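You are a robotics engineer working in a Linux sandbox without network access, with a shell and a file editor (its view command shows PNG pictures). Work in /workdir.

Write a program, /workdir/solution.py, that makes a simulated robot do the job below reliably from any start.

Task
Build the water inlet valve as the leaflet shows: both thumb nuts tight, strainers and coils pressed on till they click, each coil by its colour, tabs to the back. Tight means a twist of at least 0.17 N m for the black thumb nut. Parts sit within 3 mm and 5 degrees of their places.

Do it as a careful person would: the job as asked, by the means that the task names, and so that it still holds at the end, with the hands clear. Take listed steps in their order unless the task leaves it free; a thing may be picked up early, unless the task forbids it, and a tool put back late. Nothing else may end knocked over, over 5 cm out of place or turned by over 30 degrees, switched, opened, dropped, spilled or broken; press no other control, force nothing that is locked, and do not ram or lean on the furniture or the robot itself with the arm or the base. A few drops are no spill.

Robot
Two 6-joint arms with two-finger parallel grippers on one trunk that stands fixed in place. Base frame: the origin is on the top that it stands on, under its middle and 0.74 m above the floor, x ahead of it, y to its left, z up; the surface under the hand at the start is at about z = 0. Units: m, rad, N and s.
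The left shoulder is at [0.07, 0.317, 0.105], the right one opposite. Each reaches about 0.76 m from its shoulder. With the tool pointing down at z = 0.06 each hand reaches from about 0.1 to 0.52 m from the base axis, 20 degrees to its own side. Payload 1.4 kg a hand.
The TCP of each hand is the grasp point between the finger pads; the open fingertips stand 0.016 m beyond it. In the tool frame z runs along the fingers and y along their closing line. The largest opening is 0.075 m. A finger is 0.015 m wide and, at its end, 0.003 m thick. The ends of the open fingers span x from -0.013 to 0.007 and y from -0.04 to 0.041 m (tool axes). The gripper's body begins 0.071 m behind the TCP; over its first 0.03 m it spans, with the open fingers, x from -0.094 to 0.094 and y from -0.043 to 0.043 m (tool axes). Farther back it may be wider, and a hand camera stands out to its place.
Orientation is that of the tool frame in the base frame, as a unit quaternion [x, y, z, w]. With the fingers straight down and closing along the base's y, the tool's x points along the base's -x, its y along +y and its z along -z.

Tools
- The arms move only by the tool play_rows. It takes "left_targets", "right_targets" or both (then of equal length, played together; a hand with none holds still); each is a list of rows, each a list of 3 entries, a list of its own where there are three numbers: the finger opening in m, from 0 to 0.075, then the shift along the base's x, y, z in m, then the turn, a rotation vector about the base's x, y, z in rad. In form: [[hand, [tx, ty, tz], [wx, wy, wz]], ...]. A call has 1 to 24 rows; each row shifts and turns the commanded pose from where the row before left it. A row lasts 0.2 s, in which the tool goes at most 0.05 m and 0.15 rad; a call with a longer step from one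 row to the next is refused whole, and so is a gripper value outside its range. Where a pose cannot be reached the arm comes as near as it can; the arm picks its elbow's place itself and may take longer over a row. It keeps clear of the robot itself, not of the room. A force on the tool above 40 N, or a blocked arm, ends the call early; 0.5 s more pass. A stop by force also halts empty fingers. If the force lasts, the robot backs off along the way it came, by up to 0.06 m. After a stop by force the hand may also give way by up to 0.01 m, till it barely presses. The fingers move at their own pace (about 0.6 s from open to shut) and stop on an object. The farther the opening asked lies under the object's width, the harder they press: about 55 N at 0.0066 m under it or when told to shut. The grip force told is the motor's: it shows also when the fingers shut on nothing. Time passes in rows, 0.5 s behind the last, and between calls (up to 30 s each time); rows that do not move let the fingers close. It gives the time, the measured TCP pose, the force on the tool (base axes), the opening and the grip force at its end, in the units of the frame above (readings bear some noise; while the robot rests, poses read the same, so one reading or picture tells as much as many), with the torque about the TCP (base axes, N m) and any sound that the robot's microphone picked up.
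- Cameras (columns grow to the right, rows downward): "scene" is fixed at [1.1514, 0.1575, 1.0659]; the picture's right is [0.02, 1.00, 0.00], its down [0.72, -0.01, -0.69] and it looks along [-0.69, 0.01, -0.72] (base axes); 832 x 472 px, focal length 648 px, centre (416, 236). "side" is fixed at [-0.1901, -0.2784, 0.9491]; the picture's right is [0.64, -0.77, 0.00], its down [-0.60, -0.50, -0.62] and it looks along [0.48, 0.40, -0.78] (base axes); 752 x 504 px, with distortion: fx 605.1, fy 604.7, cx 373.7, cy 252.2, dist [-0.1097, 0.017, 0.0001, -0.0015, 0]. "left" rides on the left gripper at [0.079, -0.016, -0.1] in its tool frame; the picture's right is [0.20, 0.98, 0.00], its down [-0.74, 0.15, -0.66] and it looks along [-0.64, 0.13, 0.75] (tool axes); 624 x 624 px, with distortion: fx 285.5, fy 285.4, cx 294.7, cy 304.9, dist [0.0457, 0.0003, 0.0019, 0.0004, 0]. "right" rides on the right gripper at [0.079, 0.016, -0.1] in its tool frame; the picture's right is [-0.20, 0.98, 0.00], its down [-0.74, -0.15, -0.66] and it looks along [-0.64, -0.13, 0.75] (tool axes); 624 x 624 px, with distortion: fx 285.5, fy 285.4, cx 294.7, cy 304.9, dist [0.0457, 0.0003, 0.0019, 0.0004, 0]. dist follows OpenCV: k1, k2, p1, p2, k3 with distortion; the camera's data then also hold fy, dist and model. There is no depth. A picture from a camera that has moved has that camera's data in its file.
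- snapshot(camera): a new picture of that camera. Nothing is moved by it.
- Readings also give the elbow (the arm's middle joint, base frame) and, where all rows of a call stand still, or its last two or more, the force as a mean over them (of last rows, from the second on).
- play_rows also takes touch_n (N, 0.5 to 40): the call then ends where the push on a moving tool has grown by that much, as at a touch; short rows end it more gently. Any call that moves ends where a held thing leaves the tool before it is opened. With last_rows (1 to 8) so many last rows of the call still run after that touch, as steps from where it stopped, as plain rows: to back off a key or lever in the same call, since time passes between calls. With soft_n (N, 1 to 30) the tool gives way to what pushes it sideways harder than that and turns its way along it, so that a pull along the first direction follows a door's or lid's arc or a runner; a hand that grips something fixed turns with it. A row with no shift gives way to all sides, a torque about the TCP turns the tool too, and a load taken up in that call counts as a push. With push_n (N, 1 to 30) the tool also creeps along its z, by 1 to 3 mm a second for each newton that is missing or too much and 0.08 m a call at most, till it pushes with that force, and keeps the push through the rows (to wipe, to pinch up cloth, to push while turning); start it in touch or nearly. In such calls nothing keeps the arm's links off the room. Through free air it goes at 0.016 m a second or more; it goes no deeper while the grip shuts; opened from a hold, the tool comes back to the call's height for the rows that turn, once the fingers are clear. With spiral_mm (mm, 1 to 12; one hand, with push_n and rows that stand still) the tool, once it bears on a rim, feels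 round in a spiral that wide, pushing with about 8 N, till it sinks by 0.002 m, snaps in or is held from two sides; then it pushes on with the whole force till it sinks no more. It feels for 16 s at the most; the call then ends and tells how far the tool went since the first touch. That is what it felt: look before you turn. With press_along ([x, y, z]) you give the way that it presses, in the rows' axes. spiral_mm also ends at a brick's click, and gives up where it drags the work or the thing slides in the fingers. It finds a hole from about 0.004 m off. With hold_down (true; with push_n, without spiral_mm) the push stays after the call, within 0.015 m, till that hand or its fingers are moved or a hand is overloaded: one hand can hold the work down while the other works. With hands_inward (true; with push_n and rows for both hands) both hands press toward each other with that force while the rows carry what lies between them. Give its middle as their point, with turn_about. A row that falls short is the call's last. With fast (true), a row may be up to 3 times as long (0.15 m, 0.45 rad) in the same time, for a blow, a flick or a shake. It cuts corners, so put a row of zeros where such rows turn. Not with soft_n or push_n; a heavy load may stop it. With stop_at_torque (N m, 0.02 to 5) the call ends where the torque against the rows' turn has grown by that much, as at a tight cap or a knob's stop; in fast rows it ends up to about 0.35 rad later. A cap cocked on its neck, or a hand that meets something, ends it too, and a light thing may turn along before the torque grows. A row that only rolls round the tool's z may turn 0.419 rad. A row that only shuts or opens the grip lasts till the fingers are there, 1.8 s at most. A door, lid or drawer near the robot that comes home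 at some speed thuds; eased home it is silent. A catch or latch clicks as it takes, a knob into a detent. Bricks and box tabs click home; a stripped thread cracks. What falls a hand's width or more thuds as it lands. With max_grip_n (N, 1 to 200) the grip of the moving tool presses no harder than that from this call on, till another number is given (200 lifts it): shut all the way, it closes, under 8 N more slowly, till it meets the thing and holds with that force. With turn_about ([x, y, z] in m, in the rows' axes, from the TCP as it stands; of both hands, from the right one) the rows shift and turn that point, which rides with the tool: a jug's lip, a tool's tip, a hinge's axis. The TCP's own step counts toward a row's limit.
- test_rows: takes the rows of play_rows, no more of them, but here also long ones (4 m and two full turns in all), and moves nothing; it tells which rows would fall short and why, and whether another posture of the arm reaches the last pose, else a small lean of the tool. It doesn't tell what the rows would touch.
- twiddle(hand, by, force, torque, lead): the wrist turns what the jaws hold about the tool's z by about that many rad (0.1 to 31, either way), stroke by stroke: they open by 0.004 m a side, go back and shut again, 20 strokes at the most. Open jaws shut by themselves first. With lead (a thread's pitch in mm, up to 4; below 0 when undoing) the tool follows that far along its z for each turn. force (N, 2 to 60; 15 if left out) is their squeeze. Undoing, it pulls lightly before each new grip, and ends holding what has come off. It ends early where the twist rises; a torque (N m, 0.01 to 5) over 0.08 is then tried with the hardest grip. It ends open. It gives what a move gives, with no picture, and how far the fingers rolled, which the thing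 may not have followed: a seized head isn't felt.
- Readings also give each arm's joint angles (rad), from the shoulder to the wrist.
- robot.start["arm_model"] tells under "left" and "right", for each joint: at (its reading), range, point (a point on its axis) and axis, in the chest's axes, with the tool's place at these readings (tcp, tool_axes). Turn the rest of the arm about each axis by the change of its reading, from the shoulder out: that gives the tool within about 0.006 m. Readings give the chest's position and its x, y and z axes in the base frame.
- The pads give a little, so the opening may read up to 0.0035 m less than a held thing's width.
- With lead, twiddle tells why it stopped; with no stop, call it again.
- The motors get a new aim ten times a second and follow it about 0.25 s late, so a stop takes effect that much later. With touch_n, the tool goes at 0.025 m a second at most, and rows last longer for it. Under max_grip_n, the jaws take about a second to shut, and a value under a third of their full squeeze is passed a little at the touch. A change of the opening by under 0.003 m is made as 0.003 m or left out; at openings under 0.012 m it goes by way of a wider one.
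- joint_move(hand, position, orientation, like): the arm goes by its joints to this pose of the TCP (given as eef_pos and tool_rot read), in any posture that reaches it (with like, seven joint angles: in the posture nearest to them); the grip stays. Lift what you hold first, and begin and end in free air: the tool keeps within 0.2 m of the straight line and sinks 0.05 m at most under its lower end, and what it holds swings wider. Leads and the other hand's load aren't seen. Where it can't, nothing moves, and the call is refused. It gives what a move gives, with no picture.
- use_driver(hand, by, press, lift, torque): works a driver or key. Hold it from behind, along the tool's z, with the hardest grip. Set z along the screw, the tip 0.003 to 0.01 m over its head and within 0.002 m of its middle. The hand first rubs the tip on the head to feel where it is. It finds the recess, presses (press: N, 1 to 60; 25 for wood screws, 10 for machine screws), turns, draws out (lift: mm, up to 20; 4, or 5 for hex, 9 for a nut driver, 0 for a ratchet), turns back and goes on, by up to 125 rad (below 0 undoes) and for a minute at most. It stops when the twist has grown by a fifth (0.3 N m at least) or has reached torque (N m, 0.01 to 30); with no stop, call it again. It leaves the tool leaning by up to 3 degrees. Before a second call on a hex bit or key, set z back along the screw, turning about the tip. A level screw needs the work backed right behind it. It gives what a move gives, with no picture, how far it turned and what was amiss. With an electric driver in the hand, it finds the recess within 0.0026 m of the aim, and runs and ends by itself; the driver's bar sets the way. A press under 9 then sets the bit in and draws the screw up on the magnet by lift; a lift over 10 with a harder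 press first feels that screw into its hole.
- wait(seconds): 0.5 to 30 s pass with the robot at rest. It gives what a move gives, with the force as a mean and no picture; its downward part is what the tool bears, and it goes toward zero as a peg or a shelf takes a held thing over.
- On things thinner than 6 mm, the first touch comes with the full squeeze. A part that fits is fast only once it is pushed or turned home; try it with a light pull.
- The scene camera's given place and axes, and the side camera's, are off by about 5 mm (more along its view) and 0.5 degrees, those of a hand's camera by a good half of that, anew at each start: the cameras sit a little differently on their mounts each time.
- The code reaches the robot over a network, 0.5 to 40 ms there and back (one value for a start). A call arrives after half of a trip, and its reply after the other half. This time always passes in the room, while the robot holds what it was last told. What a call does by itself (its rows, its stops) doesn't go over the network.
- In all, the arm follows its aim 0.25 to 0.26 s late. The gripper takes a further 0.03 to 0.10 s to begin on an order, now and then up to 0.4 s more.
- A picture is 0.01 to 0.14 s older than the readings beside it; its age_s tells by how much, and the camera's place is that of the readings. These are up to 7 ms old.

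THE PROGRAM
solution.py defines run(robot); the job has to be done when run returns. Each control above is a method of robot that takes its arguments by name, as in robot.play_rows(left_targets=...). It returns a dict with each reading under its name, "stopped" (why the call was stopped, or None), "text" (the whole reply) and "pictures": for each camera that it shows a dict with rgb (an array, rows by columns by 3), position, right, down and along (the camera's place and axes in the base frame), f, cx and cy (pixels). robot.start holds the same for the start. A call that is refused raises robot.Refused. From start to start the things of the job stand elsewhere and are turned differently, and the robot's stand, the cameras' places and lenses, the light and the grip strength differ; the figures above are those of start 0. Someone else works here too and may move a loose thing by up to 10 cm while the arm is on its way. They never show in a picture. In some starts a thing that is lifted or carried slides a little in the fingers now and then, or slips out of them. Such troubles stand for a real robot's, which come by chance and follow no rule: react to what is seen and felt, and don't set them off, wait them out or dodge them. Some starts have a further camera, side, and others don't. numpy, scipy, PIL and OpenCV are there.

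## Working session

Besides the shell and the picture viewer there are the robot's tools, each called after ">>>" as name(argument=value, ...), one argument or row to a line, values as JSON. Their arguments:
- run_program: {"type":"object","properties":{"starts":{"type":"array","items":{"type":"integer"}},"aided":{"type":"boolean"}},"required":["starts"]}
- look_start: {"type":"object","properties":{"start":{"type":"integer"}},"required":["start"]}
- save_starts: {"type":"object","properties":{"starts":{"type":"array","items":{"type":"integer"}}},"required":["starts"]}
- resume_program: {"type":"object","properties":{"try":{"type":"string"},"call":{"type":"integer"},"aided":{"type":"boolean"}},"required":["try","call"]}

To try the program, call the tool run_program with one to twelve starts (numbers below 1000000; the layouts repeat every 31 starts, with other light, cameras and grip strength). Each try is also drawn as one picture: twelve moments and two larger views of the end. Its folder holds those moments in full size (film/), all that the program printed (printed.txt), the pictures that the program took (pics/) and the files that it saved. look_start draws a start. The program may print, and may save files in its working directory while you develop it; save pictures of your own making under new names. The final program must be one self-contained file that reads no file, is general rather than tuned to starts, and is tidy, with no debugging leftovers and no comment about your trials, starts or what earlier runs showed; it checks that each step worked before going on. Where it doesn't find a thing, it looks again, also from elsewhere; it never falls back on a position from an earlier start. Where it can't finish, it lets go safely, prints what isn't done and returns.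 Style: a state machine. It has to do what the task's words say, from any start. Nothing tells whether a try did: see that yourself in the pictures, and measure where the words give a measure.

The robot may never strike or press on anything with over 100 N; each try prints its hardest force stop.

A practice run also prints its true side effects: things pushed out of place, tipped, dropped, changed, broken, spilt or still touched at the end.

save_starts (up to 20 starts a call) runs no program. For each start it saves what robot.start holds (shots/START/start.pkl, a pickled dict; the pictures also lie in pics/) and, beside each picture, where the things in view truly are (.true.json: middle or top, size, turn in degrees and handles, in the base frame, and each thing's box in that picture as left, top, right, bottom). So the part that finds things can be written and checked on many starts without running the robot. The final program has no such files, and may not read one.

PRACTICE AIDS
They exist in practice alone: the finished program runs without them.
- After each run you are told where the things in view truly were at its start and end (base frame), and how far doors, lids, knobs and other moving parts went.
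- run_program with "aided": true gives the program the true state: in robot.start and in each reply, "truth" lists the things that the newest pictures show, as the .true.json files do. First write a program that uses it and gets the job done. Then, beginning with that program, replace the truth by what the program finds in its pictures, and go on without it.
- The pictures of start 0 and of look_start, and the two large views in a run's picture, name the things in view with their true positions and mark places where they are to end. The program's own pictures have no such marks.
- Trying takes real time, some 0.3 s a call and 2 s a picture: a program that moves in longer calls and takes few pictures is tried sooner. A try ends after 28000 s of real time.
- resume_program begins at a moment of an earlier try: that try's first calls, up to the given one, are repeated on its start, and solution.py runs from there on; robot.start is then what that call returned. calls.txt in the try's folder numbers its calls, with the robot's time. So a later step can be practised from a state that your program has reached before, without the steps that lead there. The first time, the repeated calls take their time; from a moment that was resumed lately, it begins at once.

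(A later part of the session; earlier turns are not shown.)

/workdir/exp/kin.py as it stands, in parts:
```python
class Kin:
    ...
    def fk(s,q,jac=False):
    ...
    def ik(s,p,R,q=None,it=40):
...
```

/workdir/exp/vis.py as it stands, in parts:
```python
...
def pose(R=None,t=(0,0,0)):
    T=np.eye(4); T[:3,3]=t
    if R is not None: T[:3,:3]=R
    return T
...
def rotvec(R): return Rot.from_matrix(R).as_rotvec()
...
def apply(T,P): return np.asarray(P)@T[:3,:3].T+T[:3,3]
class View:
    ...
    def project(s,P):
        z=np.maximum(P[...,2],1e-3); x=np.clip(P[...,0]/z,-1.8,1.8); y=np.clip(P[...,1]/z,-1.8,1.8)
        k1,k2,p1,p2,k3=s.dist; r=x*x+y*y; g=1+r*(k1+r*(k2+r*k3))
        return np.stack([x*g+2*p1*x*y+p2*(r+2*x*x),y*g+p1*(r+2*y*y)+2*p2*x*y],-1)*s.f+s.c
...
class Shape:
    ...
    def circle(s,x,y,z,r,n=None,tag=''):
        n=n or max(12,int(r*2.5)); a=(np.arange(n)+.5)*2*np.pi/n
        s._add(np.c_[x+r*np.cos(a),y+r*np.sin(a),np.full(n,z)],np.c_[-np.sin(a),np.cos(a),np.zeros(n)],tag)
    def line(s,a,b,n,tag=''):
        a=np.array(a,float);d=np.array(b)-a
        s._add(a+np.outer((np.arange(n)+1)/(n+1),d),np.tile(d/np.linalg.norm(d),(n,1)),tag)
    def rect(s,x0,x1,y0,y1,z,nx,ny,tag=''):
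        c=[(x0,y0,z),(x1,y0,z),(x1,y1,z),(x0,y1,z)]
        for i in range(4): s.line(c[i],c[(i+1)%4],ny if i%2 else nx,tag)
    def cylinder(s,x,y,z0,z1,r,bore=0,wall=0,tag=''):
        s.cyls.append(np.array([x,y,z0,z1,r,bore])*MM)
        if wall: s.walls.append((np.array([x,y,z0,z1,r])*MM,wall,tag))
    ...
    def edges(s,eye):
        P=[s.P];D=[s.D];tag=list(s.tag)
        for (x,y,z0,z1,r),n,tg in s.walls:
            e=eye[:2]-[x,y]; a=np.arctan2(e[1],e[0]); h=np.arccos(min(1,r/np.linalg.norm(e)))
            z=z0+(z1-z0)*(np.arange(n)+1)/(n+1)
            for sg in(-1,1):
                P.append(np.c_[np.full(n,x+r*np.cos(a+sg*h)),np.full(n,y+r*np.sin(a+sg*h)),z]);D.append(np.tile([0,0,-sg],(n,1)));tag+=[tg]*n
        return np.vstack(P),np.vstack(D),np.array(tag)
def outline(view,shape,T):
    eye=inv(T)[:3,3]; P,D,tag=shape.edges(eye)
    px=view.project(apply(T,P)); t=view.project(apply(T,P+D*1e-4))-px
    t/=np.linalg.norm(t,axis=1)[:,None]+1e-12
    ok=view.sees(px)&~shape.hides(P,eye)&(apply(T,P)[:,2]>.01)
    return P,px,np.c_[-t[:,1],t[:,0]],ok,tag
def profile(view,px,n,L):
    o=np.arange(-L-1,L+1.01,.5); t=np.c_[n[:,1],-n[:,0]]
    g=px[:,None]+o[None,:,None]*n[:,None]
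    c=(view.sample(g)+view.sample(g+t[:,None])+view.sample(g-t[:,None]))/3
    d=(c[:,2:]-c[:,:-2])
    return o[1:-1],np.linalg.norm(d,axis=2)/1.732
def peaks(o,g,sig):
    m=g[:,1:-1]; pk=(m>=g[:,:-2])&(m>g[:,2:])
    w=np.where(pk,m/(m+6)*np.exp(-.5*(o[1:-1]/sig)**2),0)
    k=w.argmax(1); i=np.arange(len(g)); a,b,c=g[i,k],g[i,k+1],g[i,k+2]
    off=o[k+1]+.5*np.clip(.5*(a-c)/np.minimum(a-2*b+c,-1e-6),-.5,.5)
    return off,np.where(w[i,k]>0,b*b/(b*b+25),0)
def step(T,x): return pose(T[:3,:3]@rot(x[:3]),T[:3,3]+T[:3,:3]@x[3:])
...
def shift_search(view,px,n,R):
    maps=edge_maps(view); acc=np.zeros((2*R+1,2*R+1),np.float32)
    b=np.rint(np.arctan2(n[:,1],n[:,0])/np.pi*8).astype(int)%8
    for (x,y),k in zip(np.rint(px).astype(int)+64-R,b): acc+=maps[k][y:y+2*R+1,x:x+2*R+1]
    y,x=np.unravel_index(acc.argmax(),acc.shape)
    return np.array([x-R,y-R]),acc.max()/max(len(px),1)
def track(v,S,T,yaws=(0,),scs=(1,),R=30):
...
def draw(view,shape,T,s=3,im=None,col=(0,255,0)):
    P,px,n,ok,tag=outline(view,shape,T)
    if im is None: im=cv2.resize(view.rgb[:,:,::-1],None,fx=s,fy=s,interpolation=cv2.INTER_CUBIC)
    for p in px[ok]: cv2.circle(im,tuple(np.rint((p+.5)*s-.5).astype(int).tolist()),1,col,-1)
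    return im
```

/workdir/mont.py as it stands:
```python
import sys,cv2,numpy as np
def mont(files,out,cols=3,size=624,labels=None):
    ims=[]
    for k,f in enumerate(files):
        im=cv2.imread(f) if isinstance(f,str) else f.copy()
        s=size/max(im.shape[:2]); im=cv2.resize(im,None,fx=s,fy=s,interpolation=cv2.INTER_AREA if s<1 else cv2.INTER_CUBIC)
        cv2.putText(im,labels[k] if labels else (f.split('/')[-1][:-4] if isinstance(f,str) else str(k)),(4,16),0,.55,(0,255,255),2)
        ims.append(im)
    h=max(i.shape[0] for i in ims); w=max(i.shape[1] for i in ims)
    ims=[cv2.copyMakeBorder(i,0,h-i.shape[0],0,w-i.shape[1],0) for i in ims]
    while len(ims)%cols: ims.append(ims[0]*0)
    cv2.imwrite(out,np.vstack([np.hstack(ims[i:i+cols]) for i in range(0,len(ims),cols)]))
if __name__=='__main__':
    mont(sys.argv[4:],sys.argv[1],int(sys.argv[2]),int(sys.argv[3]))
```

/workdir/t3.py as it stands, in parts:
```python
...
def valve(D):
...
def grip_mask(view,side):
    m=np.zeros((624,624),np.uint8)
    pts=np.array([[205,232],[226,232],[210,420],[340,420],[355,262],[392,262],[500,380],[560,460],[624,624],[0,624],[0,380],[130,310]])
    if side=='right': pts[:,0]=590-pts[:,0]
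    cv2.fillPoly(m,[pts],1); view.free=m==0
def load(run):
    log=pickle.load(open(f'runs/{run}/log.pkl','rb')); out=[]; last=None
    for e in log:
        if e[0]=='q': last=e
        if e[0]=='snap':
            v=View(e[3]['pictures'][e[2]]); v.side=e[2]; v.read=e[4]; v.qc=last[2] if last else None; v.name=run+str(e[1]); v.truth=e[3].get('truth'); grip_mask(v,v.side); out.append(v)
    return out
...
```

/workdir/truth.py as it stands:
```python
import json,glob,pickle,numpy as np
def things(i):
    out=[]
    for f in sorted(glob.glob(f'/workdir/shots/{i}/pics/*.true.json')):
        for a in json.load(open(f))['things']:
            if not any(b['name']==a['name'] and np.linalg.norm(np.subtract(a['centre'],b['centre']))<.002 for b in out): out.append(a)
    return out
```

View /workdir/v/a.png

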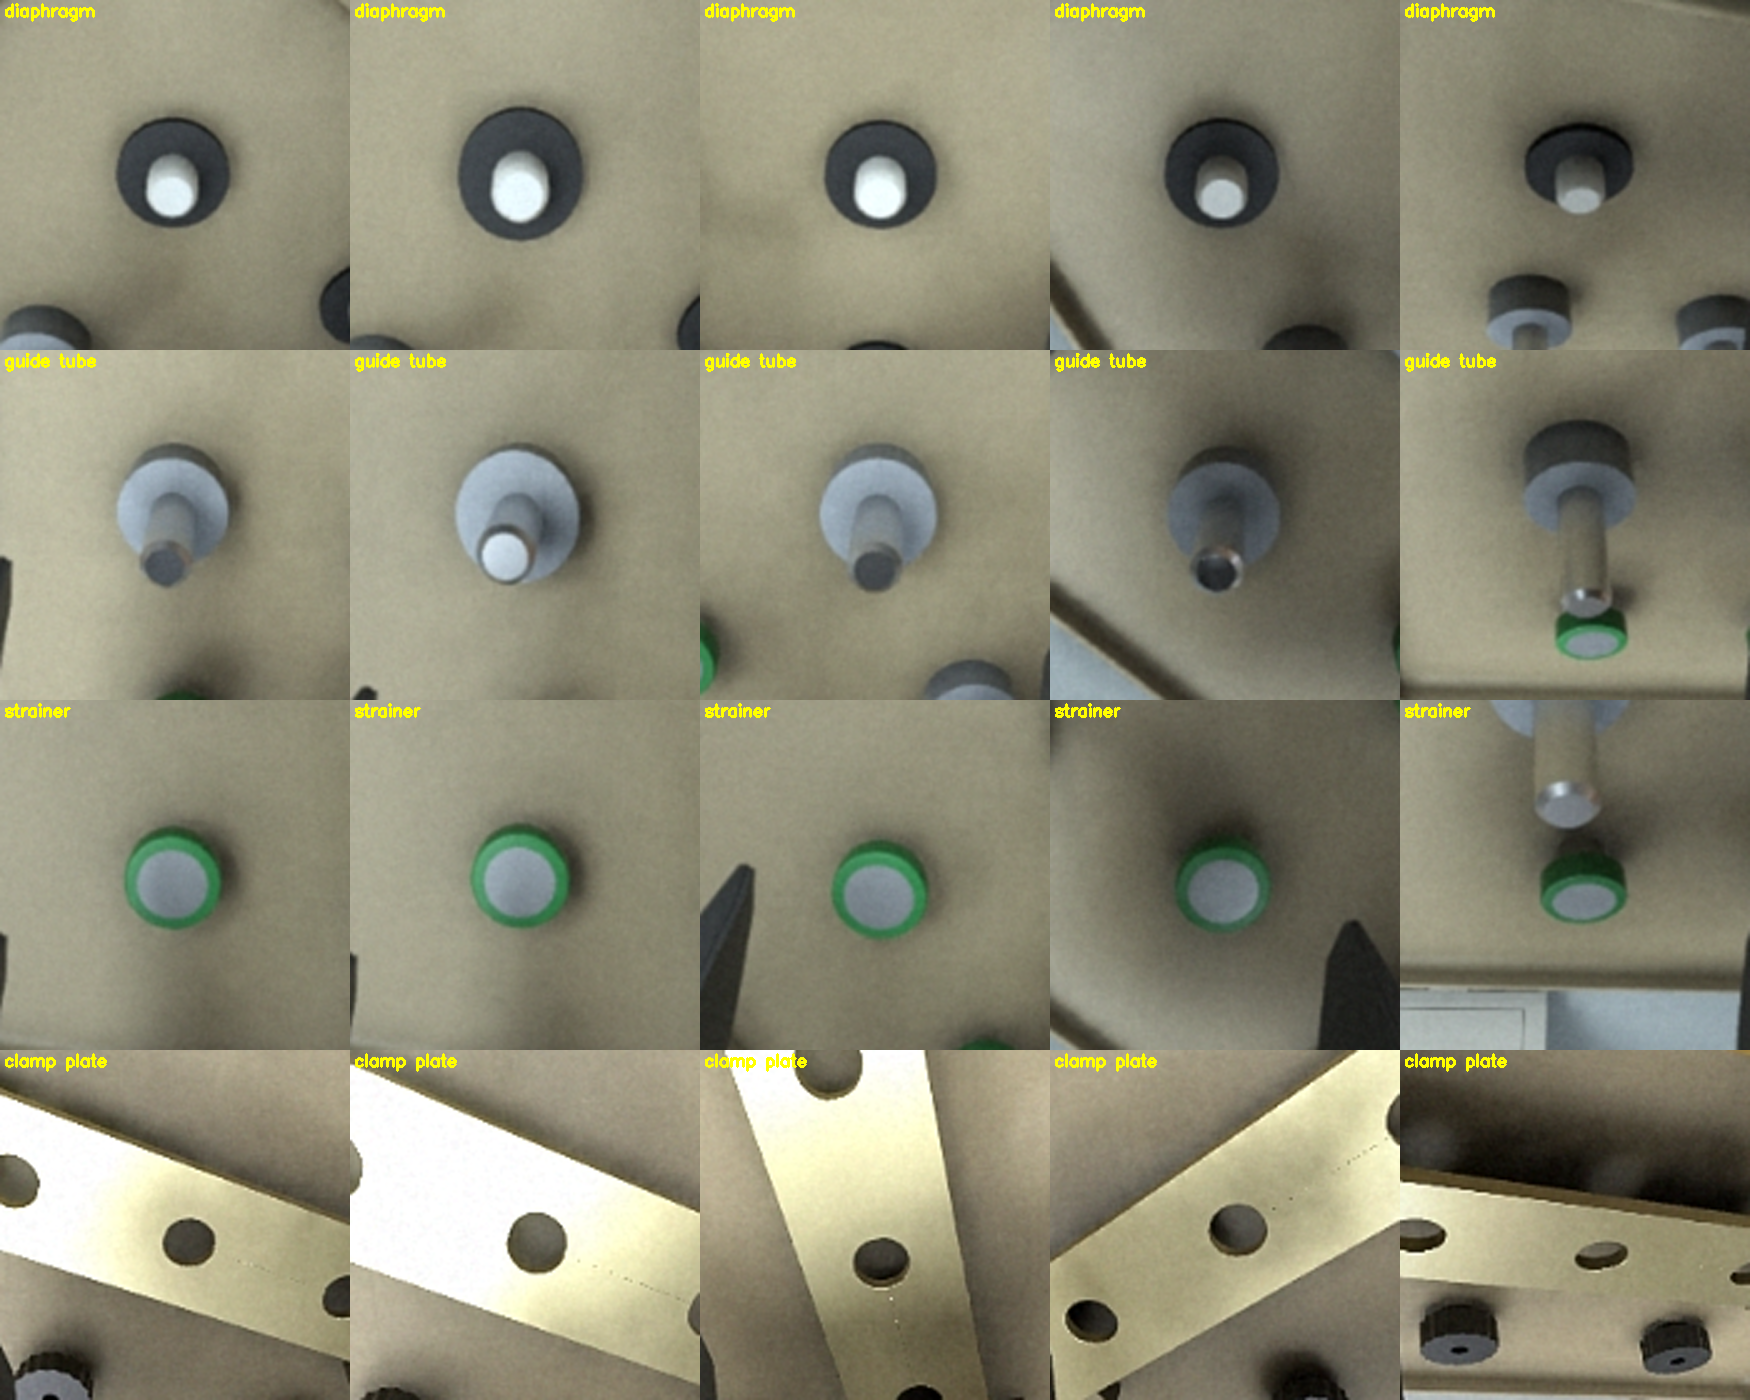

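View /workdir/v/b.png

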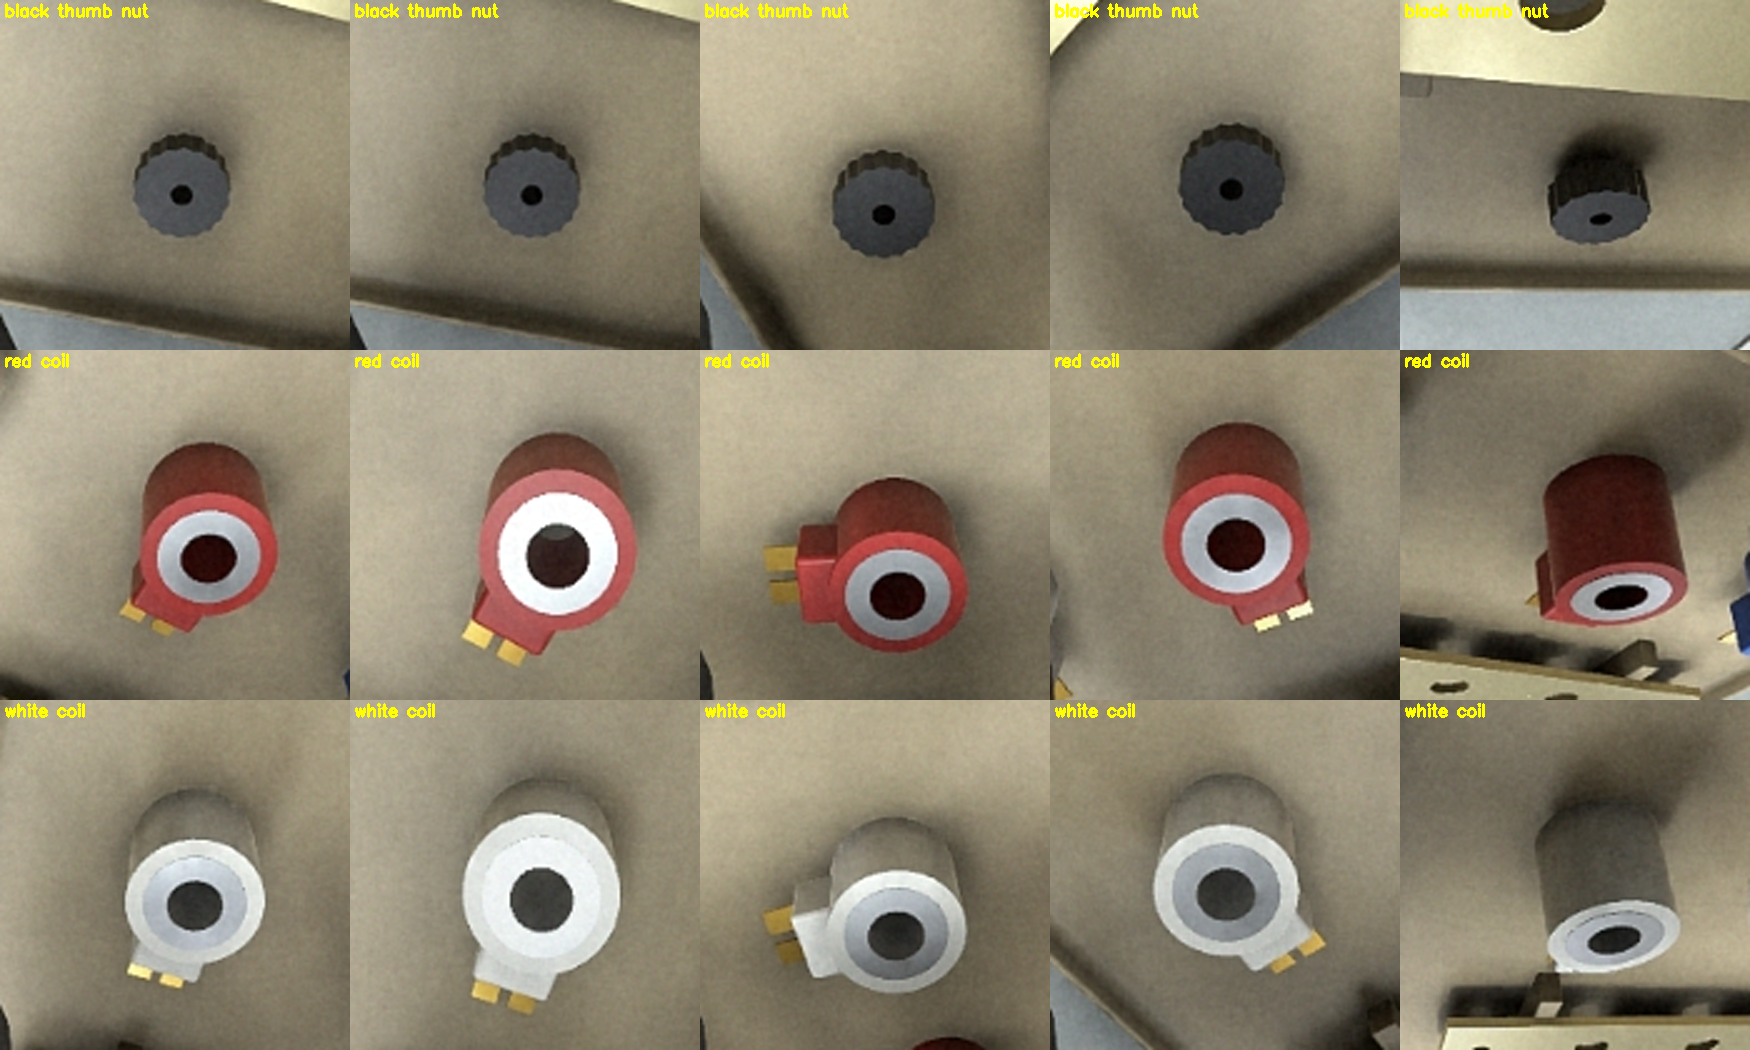

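```bash
cd /workdir && cat > t12.py <<'E'
src=open('t3.py').read().split("if __name__")[0]; exec(src)
from truth import things
S=valve(D); out=[]
F={'ax':5.37,'az':15.63,'bx':-4.82,'bz':15.58,'cx':-16.55,'cz':2.43,'dx':-37.31,'dz':-27.4,'ex':6.41,'et':2.42,'ez':15.55,'fx':7.21,'ft':6.86,'fz':-12.76,'gx':8.17,'gt':22.96,'gz':-53.57}
def fingers(F,gap):
    s=Shape(); g=F
    for sg in(-1,1):
        V=lambda x,t,z:(x,sg*(gap/2+t),z)
        A,B,C,Dv=[V(g[k+'x'],0,g[k+'z']) for k in'abcd']; E,Fv,G=[V(g[k+'x'],g[k+'t'],g[k+'z']) for k in'efg']
        for a,b,n,t in((A,B,6,'ab'),(B,C,12,'bc'),(C,Dv,12,'cd'),(A,E,2,'ae'),(E,Fv,14,'ef'),(Fv,G,16,'fg')): s.line(a,b,n,t) if sg>0 else s.line(b,a,n,t)
    return s
def mountfit(pic,M,gap):
    v=View(pic); S=fingers(F,gap); prior=np.array([.004]*3+[.002]*3)
    P,px,n,ok,tag=outline(v,S,inv(M)); d,q=shift_search(v,px,n,14); x=np.r_[0,0,0,-d/285*.13,0]
    Tf=lambda x:inv(step(M,x))
    for sig in(5,4,3,2,2,1.5,1,1,1):
        P,px,n,ok,tag=outline(v,S,Tf(x))
        o,g=profile(v,px,n,int(2.5*sig+1)); off,w=peaks(o,g,sig)
        J=np.stack([((v.project(apply(Tf(x+e*1e-5),P))-px)*n).sum(1)/1e-5 for e in np.eye(6)],1)
        d=np.zeros(6)
        for _ in range(4):
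            W=w/(1+((off-J@d)/(.4*sig))**2)*3
            Hh=J.T@(J*W[:,None])+np.diag(prior**-2.); d=np.linalg.solve(Hh,J.T@(W*off)-x*prior**-2.)
        x=x+d
    return x
for st in(11,23,25):
    a=[a for a in things(st) if a['name']=='valve body'][0]
    W=pose(rz(np.radians(a['yaw'])),a['centre'][:2]+[-.0008])
    start=pickle.load(open(f'shots/{st}/start.pkl','rb'))
    V=load(f'006_start{st}')[:56]; mx={}
    for s in('left','right'):
        M=inv(pose(Rot.from_quat(start[s+'_tool_rot']).as_matrix(),start[s+'_eef_pos']))@View(start['pictures'][s]).T
        mx[s]=(M,mountfit(start['pictures'][s],M,start[s+'_finger_gap']*1e3))
    for v in V:
        T,fit,N=track(v,S,inv(v.T)@W,np.arange(-.1,.11,.033),(.95,1,1.05),45); del v.maps
        r=v.read; s=v.side
        Tt=pose(Rot.from_quat(r[s+'_tool_rot']).as_matrix(),r[s+'_eef_pos'])
        out.append(dict(st=st,side=s,W=W,T=T,cam=v.T,tool=Tt,q=np.array(r[s+'_joint angles'])[Kin.IDX],qc=v.qc,fit=fit,N=N,M=mx[s][0],mx=mx[s][1],F=np.r_[r[s+'_wrist_force'],r[s+'_ft_torque']]))
    print(st,np.round([o['fit'] for o in out if o['st']==st],2))
pickle.dump(out,open('cal6.pkl','wb'))
E
time python3 t12.py
```

```text
11 [0.87 0.85 0.83 0.86 0.87 0.84 0.88 0.83 0.84 0.8  0.86 0.82 0.87 0.86 0.88 0.88 0.9  0.88 0.89 0.85 0.85 0.88 0.83 0.86 0.88 0.84 0.87 0.87 0.89 0.87 0.87
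 0.85 0.86 0.88 0.87 0.9  0.81 0.86 0.86 0.78 0.89 0.81 0.84 0.81 0.87 0.83 0.86 0.85 0.88 0.83 0.85 0.86 0.87 0.88 0.9  0.89]
23 [0.82 0.83 0.89 0.82 0.77 0.72 0.8  0.75 0.85 0.76 0.21 0.75 0.82 0.81 0.78 0.88 0.81 0.86 0.86 0.86 0.82 0.87 0.88 0.87 0.86 0.85 0.84 0.87 0.9  0.87 0.86
 0.88 0.87 0.87 0.83 0.82 0.85 0.81 0.86 0.87 0.86 0.83 0.87 0.87 0.88 0.86 0.88 0.87 0.85 0.84 0.83 0.84 0.87 0.88 0.87 0.87]
25 [0.88 0.88 0.88 0.87 0.9  0.9  0.88 0.88 0.89 0.86 0.87 0.87 0.9  0.88 0.93 0.88 0.88 0.9  0.88 0.9  0.88 0.91 0.87 0.88 0.89 0.84 0.91 0.89 0.9  0.89 0.88
 0.82 0.85 0.84 0.93 0.86 0.81 0.83 0.82 0.8  0.85 0.82 0.83 0.87 0.91 0.85 0.85 0.95 0.87 0.87 0.84 0.87 0.85 0.85 0.85 0.86]
real	0m21.859s
user	0m20.889s
sys	0m1.066s
```

```bash
cd /workdir && cat > t13.py <<'E'
for f in('base','kin','vis'): exec(open(f'exp/{f}.py').read())
from scipy.optimize import least_squares
out=pickle.load(open('cal6.pkl','rb'))
def frames(K,q):
    R=np.eye(3);t=np.zeros(3);A=[];P=[]
    Rs=Rot.from_rotvec(K.ax*(np.array(q)-K.at)[:,None]).as_matrix()
    for i in range(6):
        A.append(R@K.ax[i]);P.append(R@K.pt[i]+t)
        t=t+R@(K.pt[i]-Rs[i]@K.pt[i]);R=R@Rs[i]
    return np.array(A),np.array(P),R@K.tcp+t
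def grav(K,q):
    A,P,p=frames(K,q)
    pts=[(1,(P[1]+P[2])/2,1.5),(2,(P[2]+P[3])/2,1.0),(3,P[4],.5),(5,(P[5]+p)/2,1.0)]
    tau=np.zeros(6)
    for j,c,m in pts:
        for i in range(j+1): tau[i]+=A[i]@np.cross(c-P[i],[0,0,-9.81*m])
    return tau
for st in(11,23,25):
  start=pickle.load(open(f'shots/{st}/start.pkl','rb'))
  for side in('left','right'):
    O=[o for o in out if o['st']==st and o['side']==side and o['fit']>.6]; K=Kin(start,side)
    M=O[0]['M']; Mt=step(M,O[0]['mx'])
    for o in O:
        t=o['cam']@inv(M); o['qq']=K.ik(t[:3,3],t[:3,:3],o['q'])[0]; o['g']=grav(K,o['qq'])
    def res(x,mode):
        E=[]
        for o in O:
            q=o['qq']+x[:6]
            if 'g' in mode: q=q+x[16:22]*o['g']
            if 's' in mode: q=q+x[22:28]*(o['qq']-[0,.5,1.2,1.2,1.57,0])
            if 'b' in mode: q=q+x[28:34]*np.tanh((o['qc']-o['qq'])/.005)
            if 'c' in mode: q=q+x[34:40]*np.sin(o['qq'])+x[40:46]*np.cos(o['qq'])
            p,R=K.fk(q); Tp=pose(R,p)
            Tm=step(o['W'],np.r_[0,0,x[6:10]])@inv(o['T'])@inv(step(Mt,x[10:16]))
            E.append(np.r_[(Tm[:3,3]-p)*1e3,np.degrees(rotvec(Tm[:3,:3]@R.T))*2.5])
        return np.array(E)
    for mode in('','g','gb','gs','gsb','gcb'):
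        pr=np.r_[[.05]*6,.01,.001,.001,.001,[.002]*3,[.0005]*3,[.01]*6,[.02]*6,[.01]*6,[.02]*12]
        r=least_squares(lambda x:np.r_[res(x,mode).ravel(),.5*x/pr],np.zeros(46),x_scale=pr,max_nfev=6)
        E=res(r.x,mode); x=r.x
        print(st,side,len(O),mode,'rms',np.round(E.std(0)/[1,1,1,2.5,2.5,2.5],2))
        if mode in('gb','gsb'):
            print('   off',np.degrees(x[:6]).round(2),'W',(x[6:10]*1e3).round(1),'M',(x[10:16]*1e3).round(1)); print('   g',np.degrees(x[16:22]).round(2),'s',x[22:28].round(3),'b',np.degrees(x[28:34]).round(2))
    print('   tau',np.mean([o['g'] for o in O],0).round(2),np.std([o['g'] for o in O],0).round(2))
E
time python3 t13.py
```

```text
11 left 36  rms [0.53 0.7  0.37 0.26 0.16 0.19]
11 left 36 g rms [0.45 0.73 0.34 0.25 0.16 0.19]
11 left 36 gb rms [0.34 0.47 0.33 0.26 0.15 0.07]
   off [ 0.74 -1.06  0.72 -2.07  0.22 -1.5 ] W [-0.6  2.8 -3.7  1. ] M [ 4.   3.8  4.6 -0.5  0.5  0.4]
   g [ 0.    0.04  0.04  0.29  0.16 -0.42] s [-0. -0.  0. -0.  0.  0.] b [-0.18 -0.03 -0.01 -0.02 -0.07 -0.08]
11 left 36 gs rms [0.43 0.71 0.35 0.23 0.16 0.19]
11 left 36 gsb rms [0.3  0.47 0.33 0.25 0.16 0.08]
   off [ 0.59 -1.57  1.29 -2.12  0.22 -1.52] W [-1.2  2.4 -3.1  0.7] M [ 3.7  3.8  4.6 -0.5  0.6  0.3]
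   g [ 0.    0.08 -0.01  0.35 -0.2  -0.01] s [ 0.005 -0.005 -0.003 -0.002 -0.021  0.   ] b [-0.19 -0.02  0.01 -0.01 -0.05 -0.1 ]
11 left 36 gcb rms [0.31 0.46 0.33 0.24 0.16 0.08]
   tau [ 0.    3.54  5.27  0.42  0.02 -0.  ] [0.   1.47 0.25 0.29 0.19 0.04]
11 right 20  rms [1.25 0.7  1.23 0.23 0.07 0.24]
11 right 20 g rms [1.18 0.68 1.13 0.19 0.09 0.23]
11 right 20 gb rms [0.66 0.29 1.14 0.18 0.08 0.14]
   off [ 0.06 -0.31 -0.98  0.21  0.9   1.72] W [-2.2 -0.7 -0.6 -1.5] M [-1.6  0.  -0.7  0.2 -0.7 -0.7]
   g [ 0.    0.08  0.42  0.11 -0.29 -0.22] s [ 0. -0. -0.  0.  0.  0.] b [-0.28 -0.03 -0.02  0.01 -0.09  0.05]
11 right 20 gs rms [1.07 0.7  1.06 0.21 0.08 0.2 ]
11 right 20 gsb rms [0.63 0.42 1.   0.19 0.07 0.14]
   off [ 0.25  0.81 -1.03  0.29  0.91  1.77] W [-2.7  0.   0.1 -1. ] M [-1.5 -0.1 -0.6  0.1 -0.8 -0.7]
   g [-0.    0.    0.32  0.38 -0.16 -0.15] s [-0.002  0.018  0.012  0.008  0.006  0.   ] b [-0.28 -0.06 -0.05  0.02 -0.1   0.05]
11 right 20 gcb rms [0.61 0.43 0.95 0.19 0.07 0.14]
   tau [ 0.    8.72  5.48  0.71 -0.05  0.02] [0.   1.48 0.18 0.15 0.16 0.05]
23 left 20  rms [0.77 0.45 0.62 0.18 0.17 0.17]
23 left 20 g rms [0.76 0.4  0.47 0.15 0.13 0.17]
23 left 20 gb rms [0.66 0.37 0.49 0.14 0.1  0.12]
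   off [ 0.58 -0.89  1.59 -1.45  0.59  0.09] W [-5.7  1.2 -0.6  0.4] M [-0.1  0.2  2.5 -0.9 -0.   0.2]
   g [-0.    0.07 -0.11  0.17  0.08 -0.24] s [-0.  0.  0.  0.  0.  0.] b [-0.14 -0.01 -0.    0.01 -0.08 -0.05]
23 left 20 gs rms [0.74 0.39 0.49 0.15 0.13 0.16]
23 left 20 gsb rms [0.62 0.35 0.49 0.15 0.09 0.13]
   off [ 0.31 -0.62  1.16 -1.58  0.58  0.1 ] W [-6.   0.7 -0.3  0.2] M [-0.2  0.3  2.5 -0.9 -0.1  0.1]
   g [-0.    0.03  0.01  0.2  -0.03  0.04] s [ 0.004  0.006 -0.002  0.009 -0.001  0.001] b [-0.16 -0.01  0.01 -0.02 -0.09 -0.09]
23 left 20 gcb rms [0.61 0.33 0.45 0.15 0.1  0.13]
   tau [ 0.    6.94  5.52  0.69  0.03 -0.01] [0.   1.94 0.16 0.13 0.17 0.05]
23 right 35  rms [0.65 0.79 0.56 0.22 0.23 0.14]
23 right 35 g rms [0.59 0.76 0.53 0.18 0.19 0.14]
23 right 35 gb rms [0.53 0.72 0.51 0.18 0.19 0.11]
   off [ 1.57 -0.88 -0.05 -2.92 -0.03 -2.02] W [31.   2.8  5.  -0.3] M [ 2.5 -0.8 -1.7  0.4  0.1 -0. ]
   g [-0.    0.08  0.07  0.13  0.59 -0.47] s [ 0.  0.  0. -0.  0. -0.] b [-0.09  0.03  0.02 -0.04 -0.08 -0.14]
23 right 35 gs rms [0.54 0.69 0.55 0.17 0.19 0.18]
23 right 35 gsb rms [0.48 0.64 0.53 0.16 0.19 0.15]
   off [ 1.35 -2.89  1.38 -2.87 -0.03 -1.98] W [30.3  2.5  4.1 -0. ] M [ 2.1 -0.7 -1.6  0.4  0.2 -0. ]
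   g [ 0.    0.29 -0.19  0.23  0.27 -0.04] s [ 0.005 -0.024  0.003 -0.003 -0.018  0.001] b [-0.1   0.02  0.01 -0.04 -0.07 -0.16]
23 right 35 gcb rms [0.48 0.64 0.51 0.16 0.19 0.15]
   tau [0.   5.74 5.36 0.49 0.   0.  ] [0.   1.77 0.24 0.25 0.17 0.04]
25 left 36  rms [0.45 0.72 0.64 0.29 0.21 0.17]
25 left 36 g rms [0.38 0.7  0.59 0.29 0.2  0.17]
25 left 36 gb rms [0.33 0.53 0.54 0.3  0.2  0.08]
   off [ 0.76 -0.65 -0.12 -0.21  1.69 -2.98] W [-15.1   0.2   0.5   1.9] M [ 2.7  3.8  4.7 -0.5  0.2  0.2]
   g [-0.    0.07  0.08  0.22 -0.32 -0.13] s [ 0. -0.  0.  0. -0.  0.] b [-0.18 -0.05 -0.01 -0.03 -0.07  0.07]
25 left 36 gs rms [0.38 0.69 0.59 0.29 0.21 0.15]
25 left 36 gsb rms [0.34 0.53 0.54 0.3  0.2  0.08]
   off [ 0.77 -0.74 -0.14 -0.33  1.7  -2.97] W [-15.1   0.3   0.5   1.6] M [ 2.8  3.8  4.7 -0.5  0.3  0.1]
   g [-0.    0.08  0.1   0.26 -0.32  0.01] s [-0.001 -0.002  0.     0.004 -0.002  0.001] b [-0.17 -0.05 -0.01 -0.04 -0.07  0.05]
25 left 36 gcb rms [0.33 0.52 0.54 0.3  0.2  0.08]
   tau [0.   4.09 5.32 0.45 0.   0.  ] [0.   1.73 0.2  0.23 0.17 0.04]
25 right 20  rms [1.19 0.97 1.74 0.21 0.1  0.15]
25 right 20 g rms [1.15 0.9  1.67 0.16 0.08 0.15]
25 right 20 gb rms [0.5  0.78 1.31 0.16 0.12 0.13]
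   off [ 0.98 -0.18 -4.39 -0.86  2.57 -0.32] W [ 6.8 -0.1 -0.5 -1.1] M [ 1.6  1.3 -0.9  0.8  0.2 -0. ]
   g [ 0.    0.1   0.98 -0.12  0.17  0.13] s [ 0.  0. -0.  0. -0.  0.] b [-0.24 -0.21 -0.28 -0.07 -0.11  0.04]
25 right 20 gs rms [1.15 0.85 1.57 0.17 0.09 0.15]
25 right 20 gsb rms [0.48 0.76 1.17 0.18 0.14 0.12]
   off [ 1.   -3.01 -1.32 -0.91  2.61 -0.27] W [ 6.1  0.1 -0.1 -0.6] M [ 1.8  1.3 -0.8  0.8  0.1 -0. ]
   g [-0.    0.42  0.34  0.3   0.15 -0.18] s [ 0.    -0.036  0.009 -0.005  0.001 -0.001] b [-0.24 -0.22 -0.31 -0.06 -0.11  0.06]
25 right 20 gcb rms [0.5  0.73 1.17 0.17 0.14 0.12]
   tau [ 0.    8.59  5.5   0.73  0.02 -0.01] [0.   1.55 0.17 0.14 0.2  0.06]
real	0m35.432s
user	0m53.777s
sys	0m0.058s
```

```bash
cd /workdir && cat > t14.py <<'E'
exec(open('t13.py').read().split("for st in(11")[0])
exec(open('t3.py').read().split("if __name__")[0])
from mont import mont
data=[]
for st in(11,23,25):
  start=pickle.load(open(f'shots/{st}/start.pkl','rb')); V=load(f'006_start{st}')[56:]
  for side in('left','right'):
    O=[o for o in out if o['st']==st and o['side']==side and o['fit']>.6]; K=Kin(start,side)
    M=O[0]['M']; Mt=step(M,O[0]['mx']); G=np.radians([0,.07,.07,.22,.1,0])
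    def tq(cam,q,qc):
        t=cam@inv(M); qq=K.ik(t[:3,3],t[:3,:3],q)[0]
        return qq+G*grav(K,qq)-np.radians([.18,0,0,0,.07,.07])*np.tanh((qc-qq)/.005)
    for o in O: o['qq']=tq(o['cam'],o['q'],o['qc'])
    def res(x):
        E=[]
        for o in O:
            p,R=K.fk(o['qq']+x[:6]); Tm=step(o['W'],np.r_[0,0,x[6:10]])@inv(o['T'])@inv(step(Mt,x[10:16]))
            E.append(np.r_[(Tm[:3,3]-p)*1e3,np.degrees(rotvec(Tm[:3,:3]@R.T))*2.5])
        return np.array(E)
    pr=np.r_[[.05]*6,.01,.003,.003,.0003,[.002]*3,[.0005]*3]
    x=least_squares(lambda x:np.r_[res(x).ravel(),.5*x/pr],np.zeros(16),x_scale=pr,max_nfev=6).x
    for v in V:
        if v.side!=side: continue
        name=v.name[len(f'006_start{st}'):]
        p,R=K.fk(tq(v.T,np.array(v.read[side+'_joint angles'])[K.IDX],v.qc)+x[:6]); v.T=pose(R,p)@step(Mt,x[10:16])
        t=[a for a in v.truth if a['name']==name]
        if not t: continue
        v.t=min(t,key=lambda a:np.linalg.norm(np.array(a['centre'][:2])-p[:2])); v.kind=name; v.st=st
        data.append(dict(rgb=v.rgb,f=v.f,c=v.c,dist=v.dist,T=v.T,t=v.t,kind=name,st=st,side=side))
pickle.dump(data,open('parts.pkl','wb'))
ims=[]
for k in('diaphragm','guide tube','strainer','black thumb nut','red coil','clamp plate'):
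    for st in (23,25):
        d=[d for d in data if d['kind']==k and d['st']==st][-1]; v=V[0]
        px=v.project(apply(inv(d['T']),np.array(d['t']['centre']))); x,y=np.clip(np.rint(px).astype(int),55,569)
        ims.append(d['rgb'][y-55:y+55,x-55:x+55,::-1][::-1,::-1])
mont(ims,'v/a.png',4,440)
E
python3 t14.py
```

```text
(no output)
```

View /workdir/v/a.png

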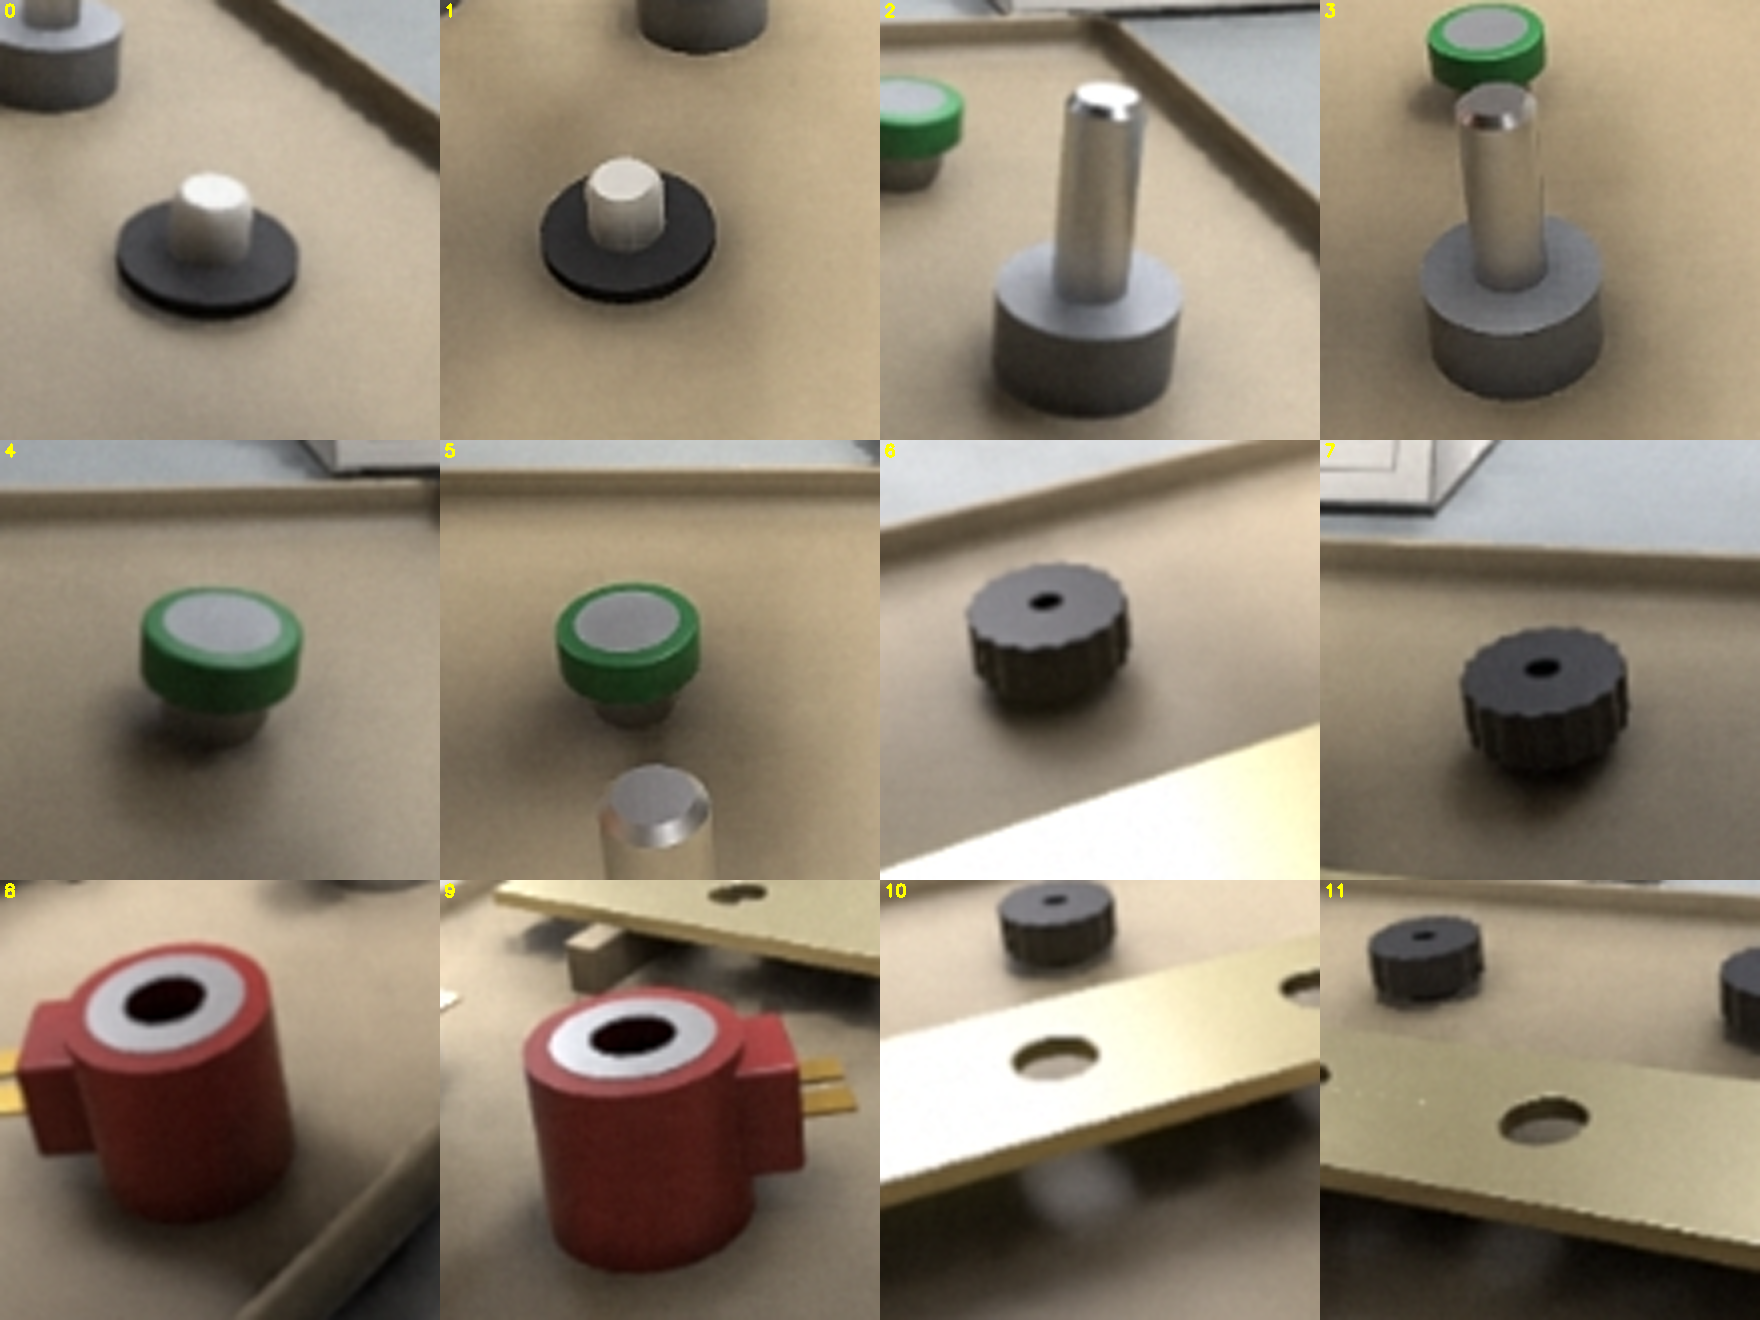

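```bash
cd /workdir && cat > t15.py <<'E'
exec(open('t3.py').read().split("if __name__")[0])
from mont import mont
data=pickle.load(open('parts.pkl','rb'))
class NS:
    def __init__(s,d): s.__dict__.update(d)
def dia(d):
    d=NS(d); s=Shape(); s.cylinder(0,0,0,d.h,d.r); s.circle(0,0,d.h,d.r,36); s.circle(0,0,0,d.r,36)
    s.cylinder(0,0,d.h,d.H-d.c,d.b,wall=4); s.circle(0,0,d.h,d.b,20); s.circle(0,0,d.H-d.c,d.b,20); s.cylinder(0,0,d.H-d.c,d.H,d.b-d.c); return s
def tube(d):
    d=NS(d); s=Shape(); s.cylinder(0,0,0,d.h,d.r,wall=4); s.circle(0,0,d.h,d.r,36); s.circle(0,0,0,d.r,36)
    s.cylinder(0,0,d.h,d.H-d.c,d.b,wall=10); s.circle(0,0,d.h,d.b,20); s.circle(0,0,d.H-d.c,d.b,20); s.circle(0,0,d.H,d.t,20); s.cylinder(0,0,d.H-d.c,d.H,d.t); return s
def stra(d):
    d=NS(d); s=Shape(); s.cylinder(0,0,d.h,d.H-d.c,d.r,wall=3); s.circle(0,0,d.h,d.r,36); s.circle(0,0,d.H-d.c,d.r,36); s.circle(0,0,d.H,d.m,30)
    s.cylinder(0,0,0,d.h,d.b,wall=3); s.circle(0,0,0,d.b,20); return s
def nut(d):
    d=NS(d); s=Shape(); s.cylinder(0,0,d.h,d.H,d.r,wall=3); s.circle(0,0,d.h,d.r,36); s.circle(0,0,d.H,d.r,36); s.circle(0,0,d.H,d.b,12); return s
def coil(d):
    d=NS(d); s=Shape(); s.cylinder(0,0,0,d.H,d.r,wall=6); s.circle(0,0,0,d.r,36); s.circle(0,0,d.H,d.r,36); s.circle(0,0,d.H+.3,d.m,30); s.circle(0,0,d.H+.3,d.b,20)
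    s.box(-d.w,d.w,12,d.y,d.z0,d.z1)
    for sg in(-1,1):
        s.line((sg*d.w,14,d.z1),(sg*d.w,d.y,d.z1),3); s.line((sg*d.w,14,d.z0),(sg*d.w,d.y,d.z0),3); s.line((sg*d.w,d.y,d.z0),(sg*d.w,d.y,d.z1),4)
        for x in(d.t0,d.t1): s.line((sg*x,d.y,d.tz),(sg*x,d.ty,d.tz),3)
        s.line((sg*d.t0,d.ty,d.tz),(sg*d.t1,d.ty,d.tz),3)
    s.line((-d.w,d.y,d.z1),(d.w,d.y,d.z1),6); s.line((-d.w,d.y,d.z0),(d.w,d.y,d.z0),6); return s
def plate(d):
    d=NS(d); s=Shape(); s.rect(-d.X,d.X,-d.Y,d.Y,d.H,30,8); s.rect(-d.X,d.X,-d.Y,d.Y,0,30,8); s.box(-d.X,d.X,-d.Y,d.Y,0,d.H)
    for x in(-46,0,46): s.circle(x,0,d.H,d.b,20)
    for x in(-d.sx,d.sx): s.circle(x,0,d.H,d.s,14)
    return s
M={'diaphragm':(dia,dict(r=14.4,h=3,b=6.3,H=14,c=1),4),'guide tube':(tube,dict(r=14.4,h=14,b=5.8,H=46,c=1.5,t=4.5),4),'strainer':(stra,dict(r=12.4,h=10,H=18,c=.7,m=9.3,b=7.5),4),
'black thumb nut':(nut,dict(r=12,h=2,H=13,b=2.6),4),'red coil':(coil,dict(r=16,H=28.5,m=12,b=6.3,w=8,y=22.5,z0=13,z1=27,t0=1.2,t1=7,ty=30,tz=21),4),'clamp plate':(plate,dict(X=102,Y=19,H=4,b=6.8,sx=88,s=3.5),16)}
ims=[]
for kind,(mk,d,z0) in M.items():
    V=[]
    for e in data:
        if e['kind']!=kind: continue
        v=View(dict(rgb=e['rgb'],f=1,cx=0,cy=0,right=[1,0,0],down=[0,1,0],along=[0,0,1],position=[0,0,0])); v.f,v.c,v.dist,v.T=e['f'],e['c'],e['dist'],e['T']; grip_mask(v,e['side'])
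        t=e['t']; yaw=np.radians(t['yaw']); c=np.array(t['centre'][:2]+[z0*1e-3])
        if 'coil' in kind: c-=rz(yaw)@[0,.0035,0]
        W=pose(rz(yaw),c); S=mk(d); T=inv(v.T)@W
        P,px,n,ok,tag=outline(v,S,T)
        if ok.mean()<.3: continue
        s,q=shift_search(v,px[ok],n[ok],20); del v.maps
        r=v.ray([px[ok].mean(0),px[ok].mean(0)+s])@v.T[:3,:3].T; hz=(t['centre'][2]-v.T[2,3])/r[:,2]; W[:3,3]+=r[1]*hz[1]-r[0]*hz[0]
        v.W=W; v.x=np.zeros(6); V.append(v)
    prior=np.array([.004,.004,.03 if kind in('red coil','clamp plate') else 1e-4,.005,.005,.0007]); free=list(d)
    for sig in(3,3,2,2,2,1.5,1.5,1,1,1,1,1):
        S=mk(d); Ss=[mk({**d,k:d[k]+.01}) for k in free]; HH=np.eye(len(free))*2; gg=np.zeros(len(free)); st=[]
        for v in V:
            T=inv(v.T)@step(v.W,v.x); P,px,n,ok,tag=outline(v,S,T); off,w=peaks(*profile(v,px,n,int(2.5*sig+1)),sig); w=w*ok; J=jac(v,T,P,n); dx=np.zeros(6)
            for _ in range(4):
                Wt=w/(1+((off-J@dx)/(.4*sig))**2)*2; Hh=J.T@(J*Wt[:,None])+np.diag(prior**-2.); dx=np.linalg.solve(Hh,J.T@(Wt*off)-v.x*prior**-2.)
            v.x=v.x+dx; r=off-J@dx; eye=inv(T)[:3,3]
            Jd=np.stack([((v.project(apply(T,s2.edges(eye)[0]))-px)*n).sum(1)/.01 for s2 in Ss],1)
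            B=J.T@(Jd*Wt[:,None]); HH+=Jd.T@(Jd*Wt[:,None])-B.T@np.linalg.solve(Hh,B); gg+=Jd.T@(Wt*r); st.append(np.median(np.abs(r[ok])))
        for k,x in zip(free,np.linalg.solve(HH,gg)): d[k]+=x
    print(kind,len(V),{k:round(float(x),2) for k,x in d.items()},np.median(st).round(2),'z',np.mean([v.x[5] for v in V]).round(4),np.std([v.x[5] for v in V]).round(4))
    for v in V[-3:]:
        T=inv(v.T)@step(v.W,v.x); im=draw(v,mk(d),T,3); x,y=np.clip(np.rint(v.project(apply(T,[0,0,.015]))).astype(int),55,569)*3; ims.append(im[y-165:y+165,x-165:x+165])
mont(ims,'v/a.png',6,330)
E
python3 t15.py
```

```text
diaphragm 15 {'r': 14.33, 'h': 3.06, 'b': 6.2, 'H': 13.08, 'c': 1.92} 0.17 z -0.0 0.0004
guide tube 15 {'r': 14.26, 'h': 13.7, 'b': 5.84, 'H': 45.54, 'c': 1.7, 't': 4.4} 0.15 z -0.0001 0.0007
strainer 15 {'r': 12.08, 'h': 8.87, 'H': 17.23, 'c': 0.36, 'm': 8.89, 'b': 7.83} 0.17 z -0.0 0.0005
black thumb nut 15 {'r': 11.93, 'h': 2.0, 'H': 10.64, 'b': 2.52} 0.21 z -0.0 0.0006
red coil 15 {'r': 15.66, 'H': 28.67, 'm': 11.82, 'b': 6.17, 'w': 8.44, 'y': 22.15, 'z0': 8.16, 'z1': 25.34, 't0': 1.41, 't1': 7.48, 'ty': 30.56, 'tz': 16.92} 0.13 z -0.0001 0.001
clamp plate 15 {'X': 101.49, 'Y': 18.84, 'H': 0.0, 'b': 6.67, 'sx': 87.94, 's': 3.12} 0.12 z 0.0 0.0012
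```

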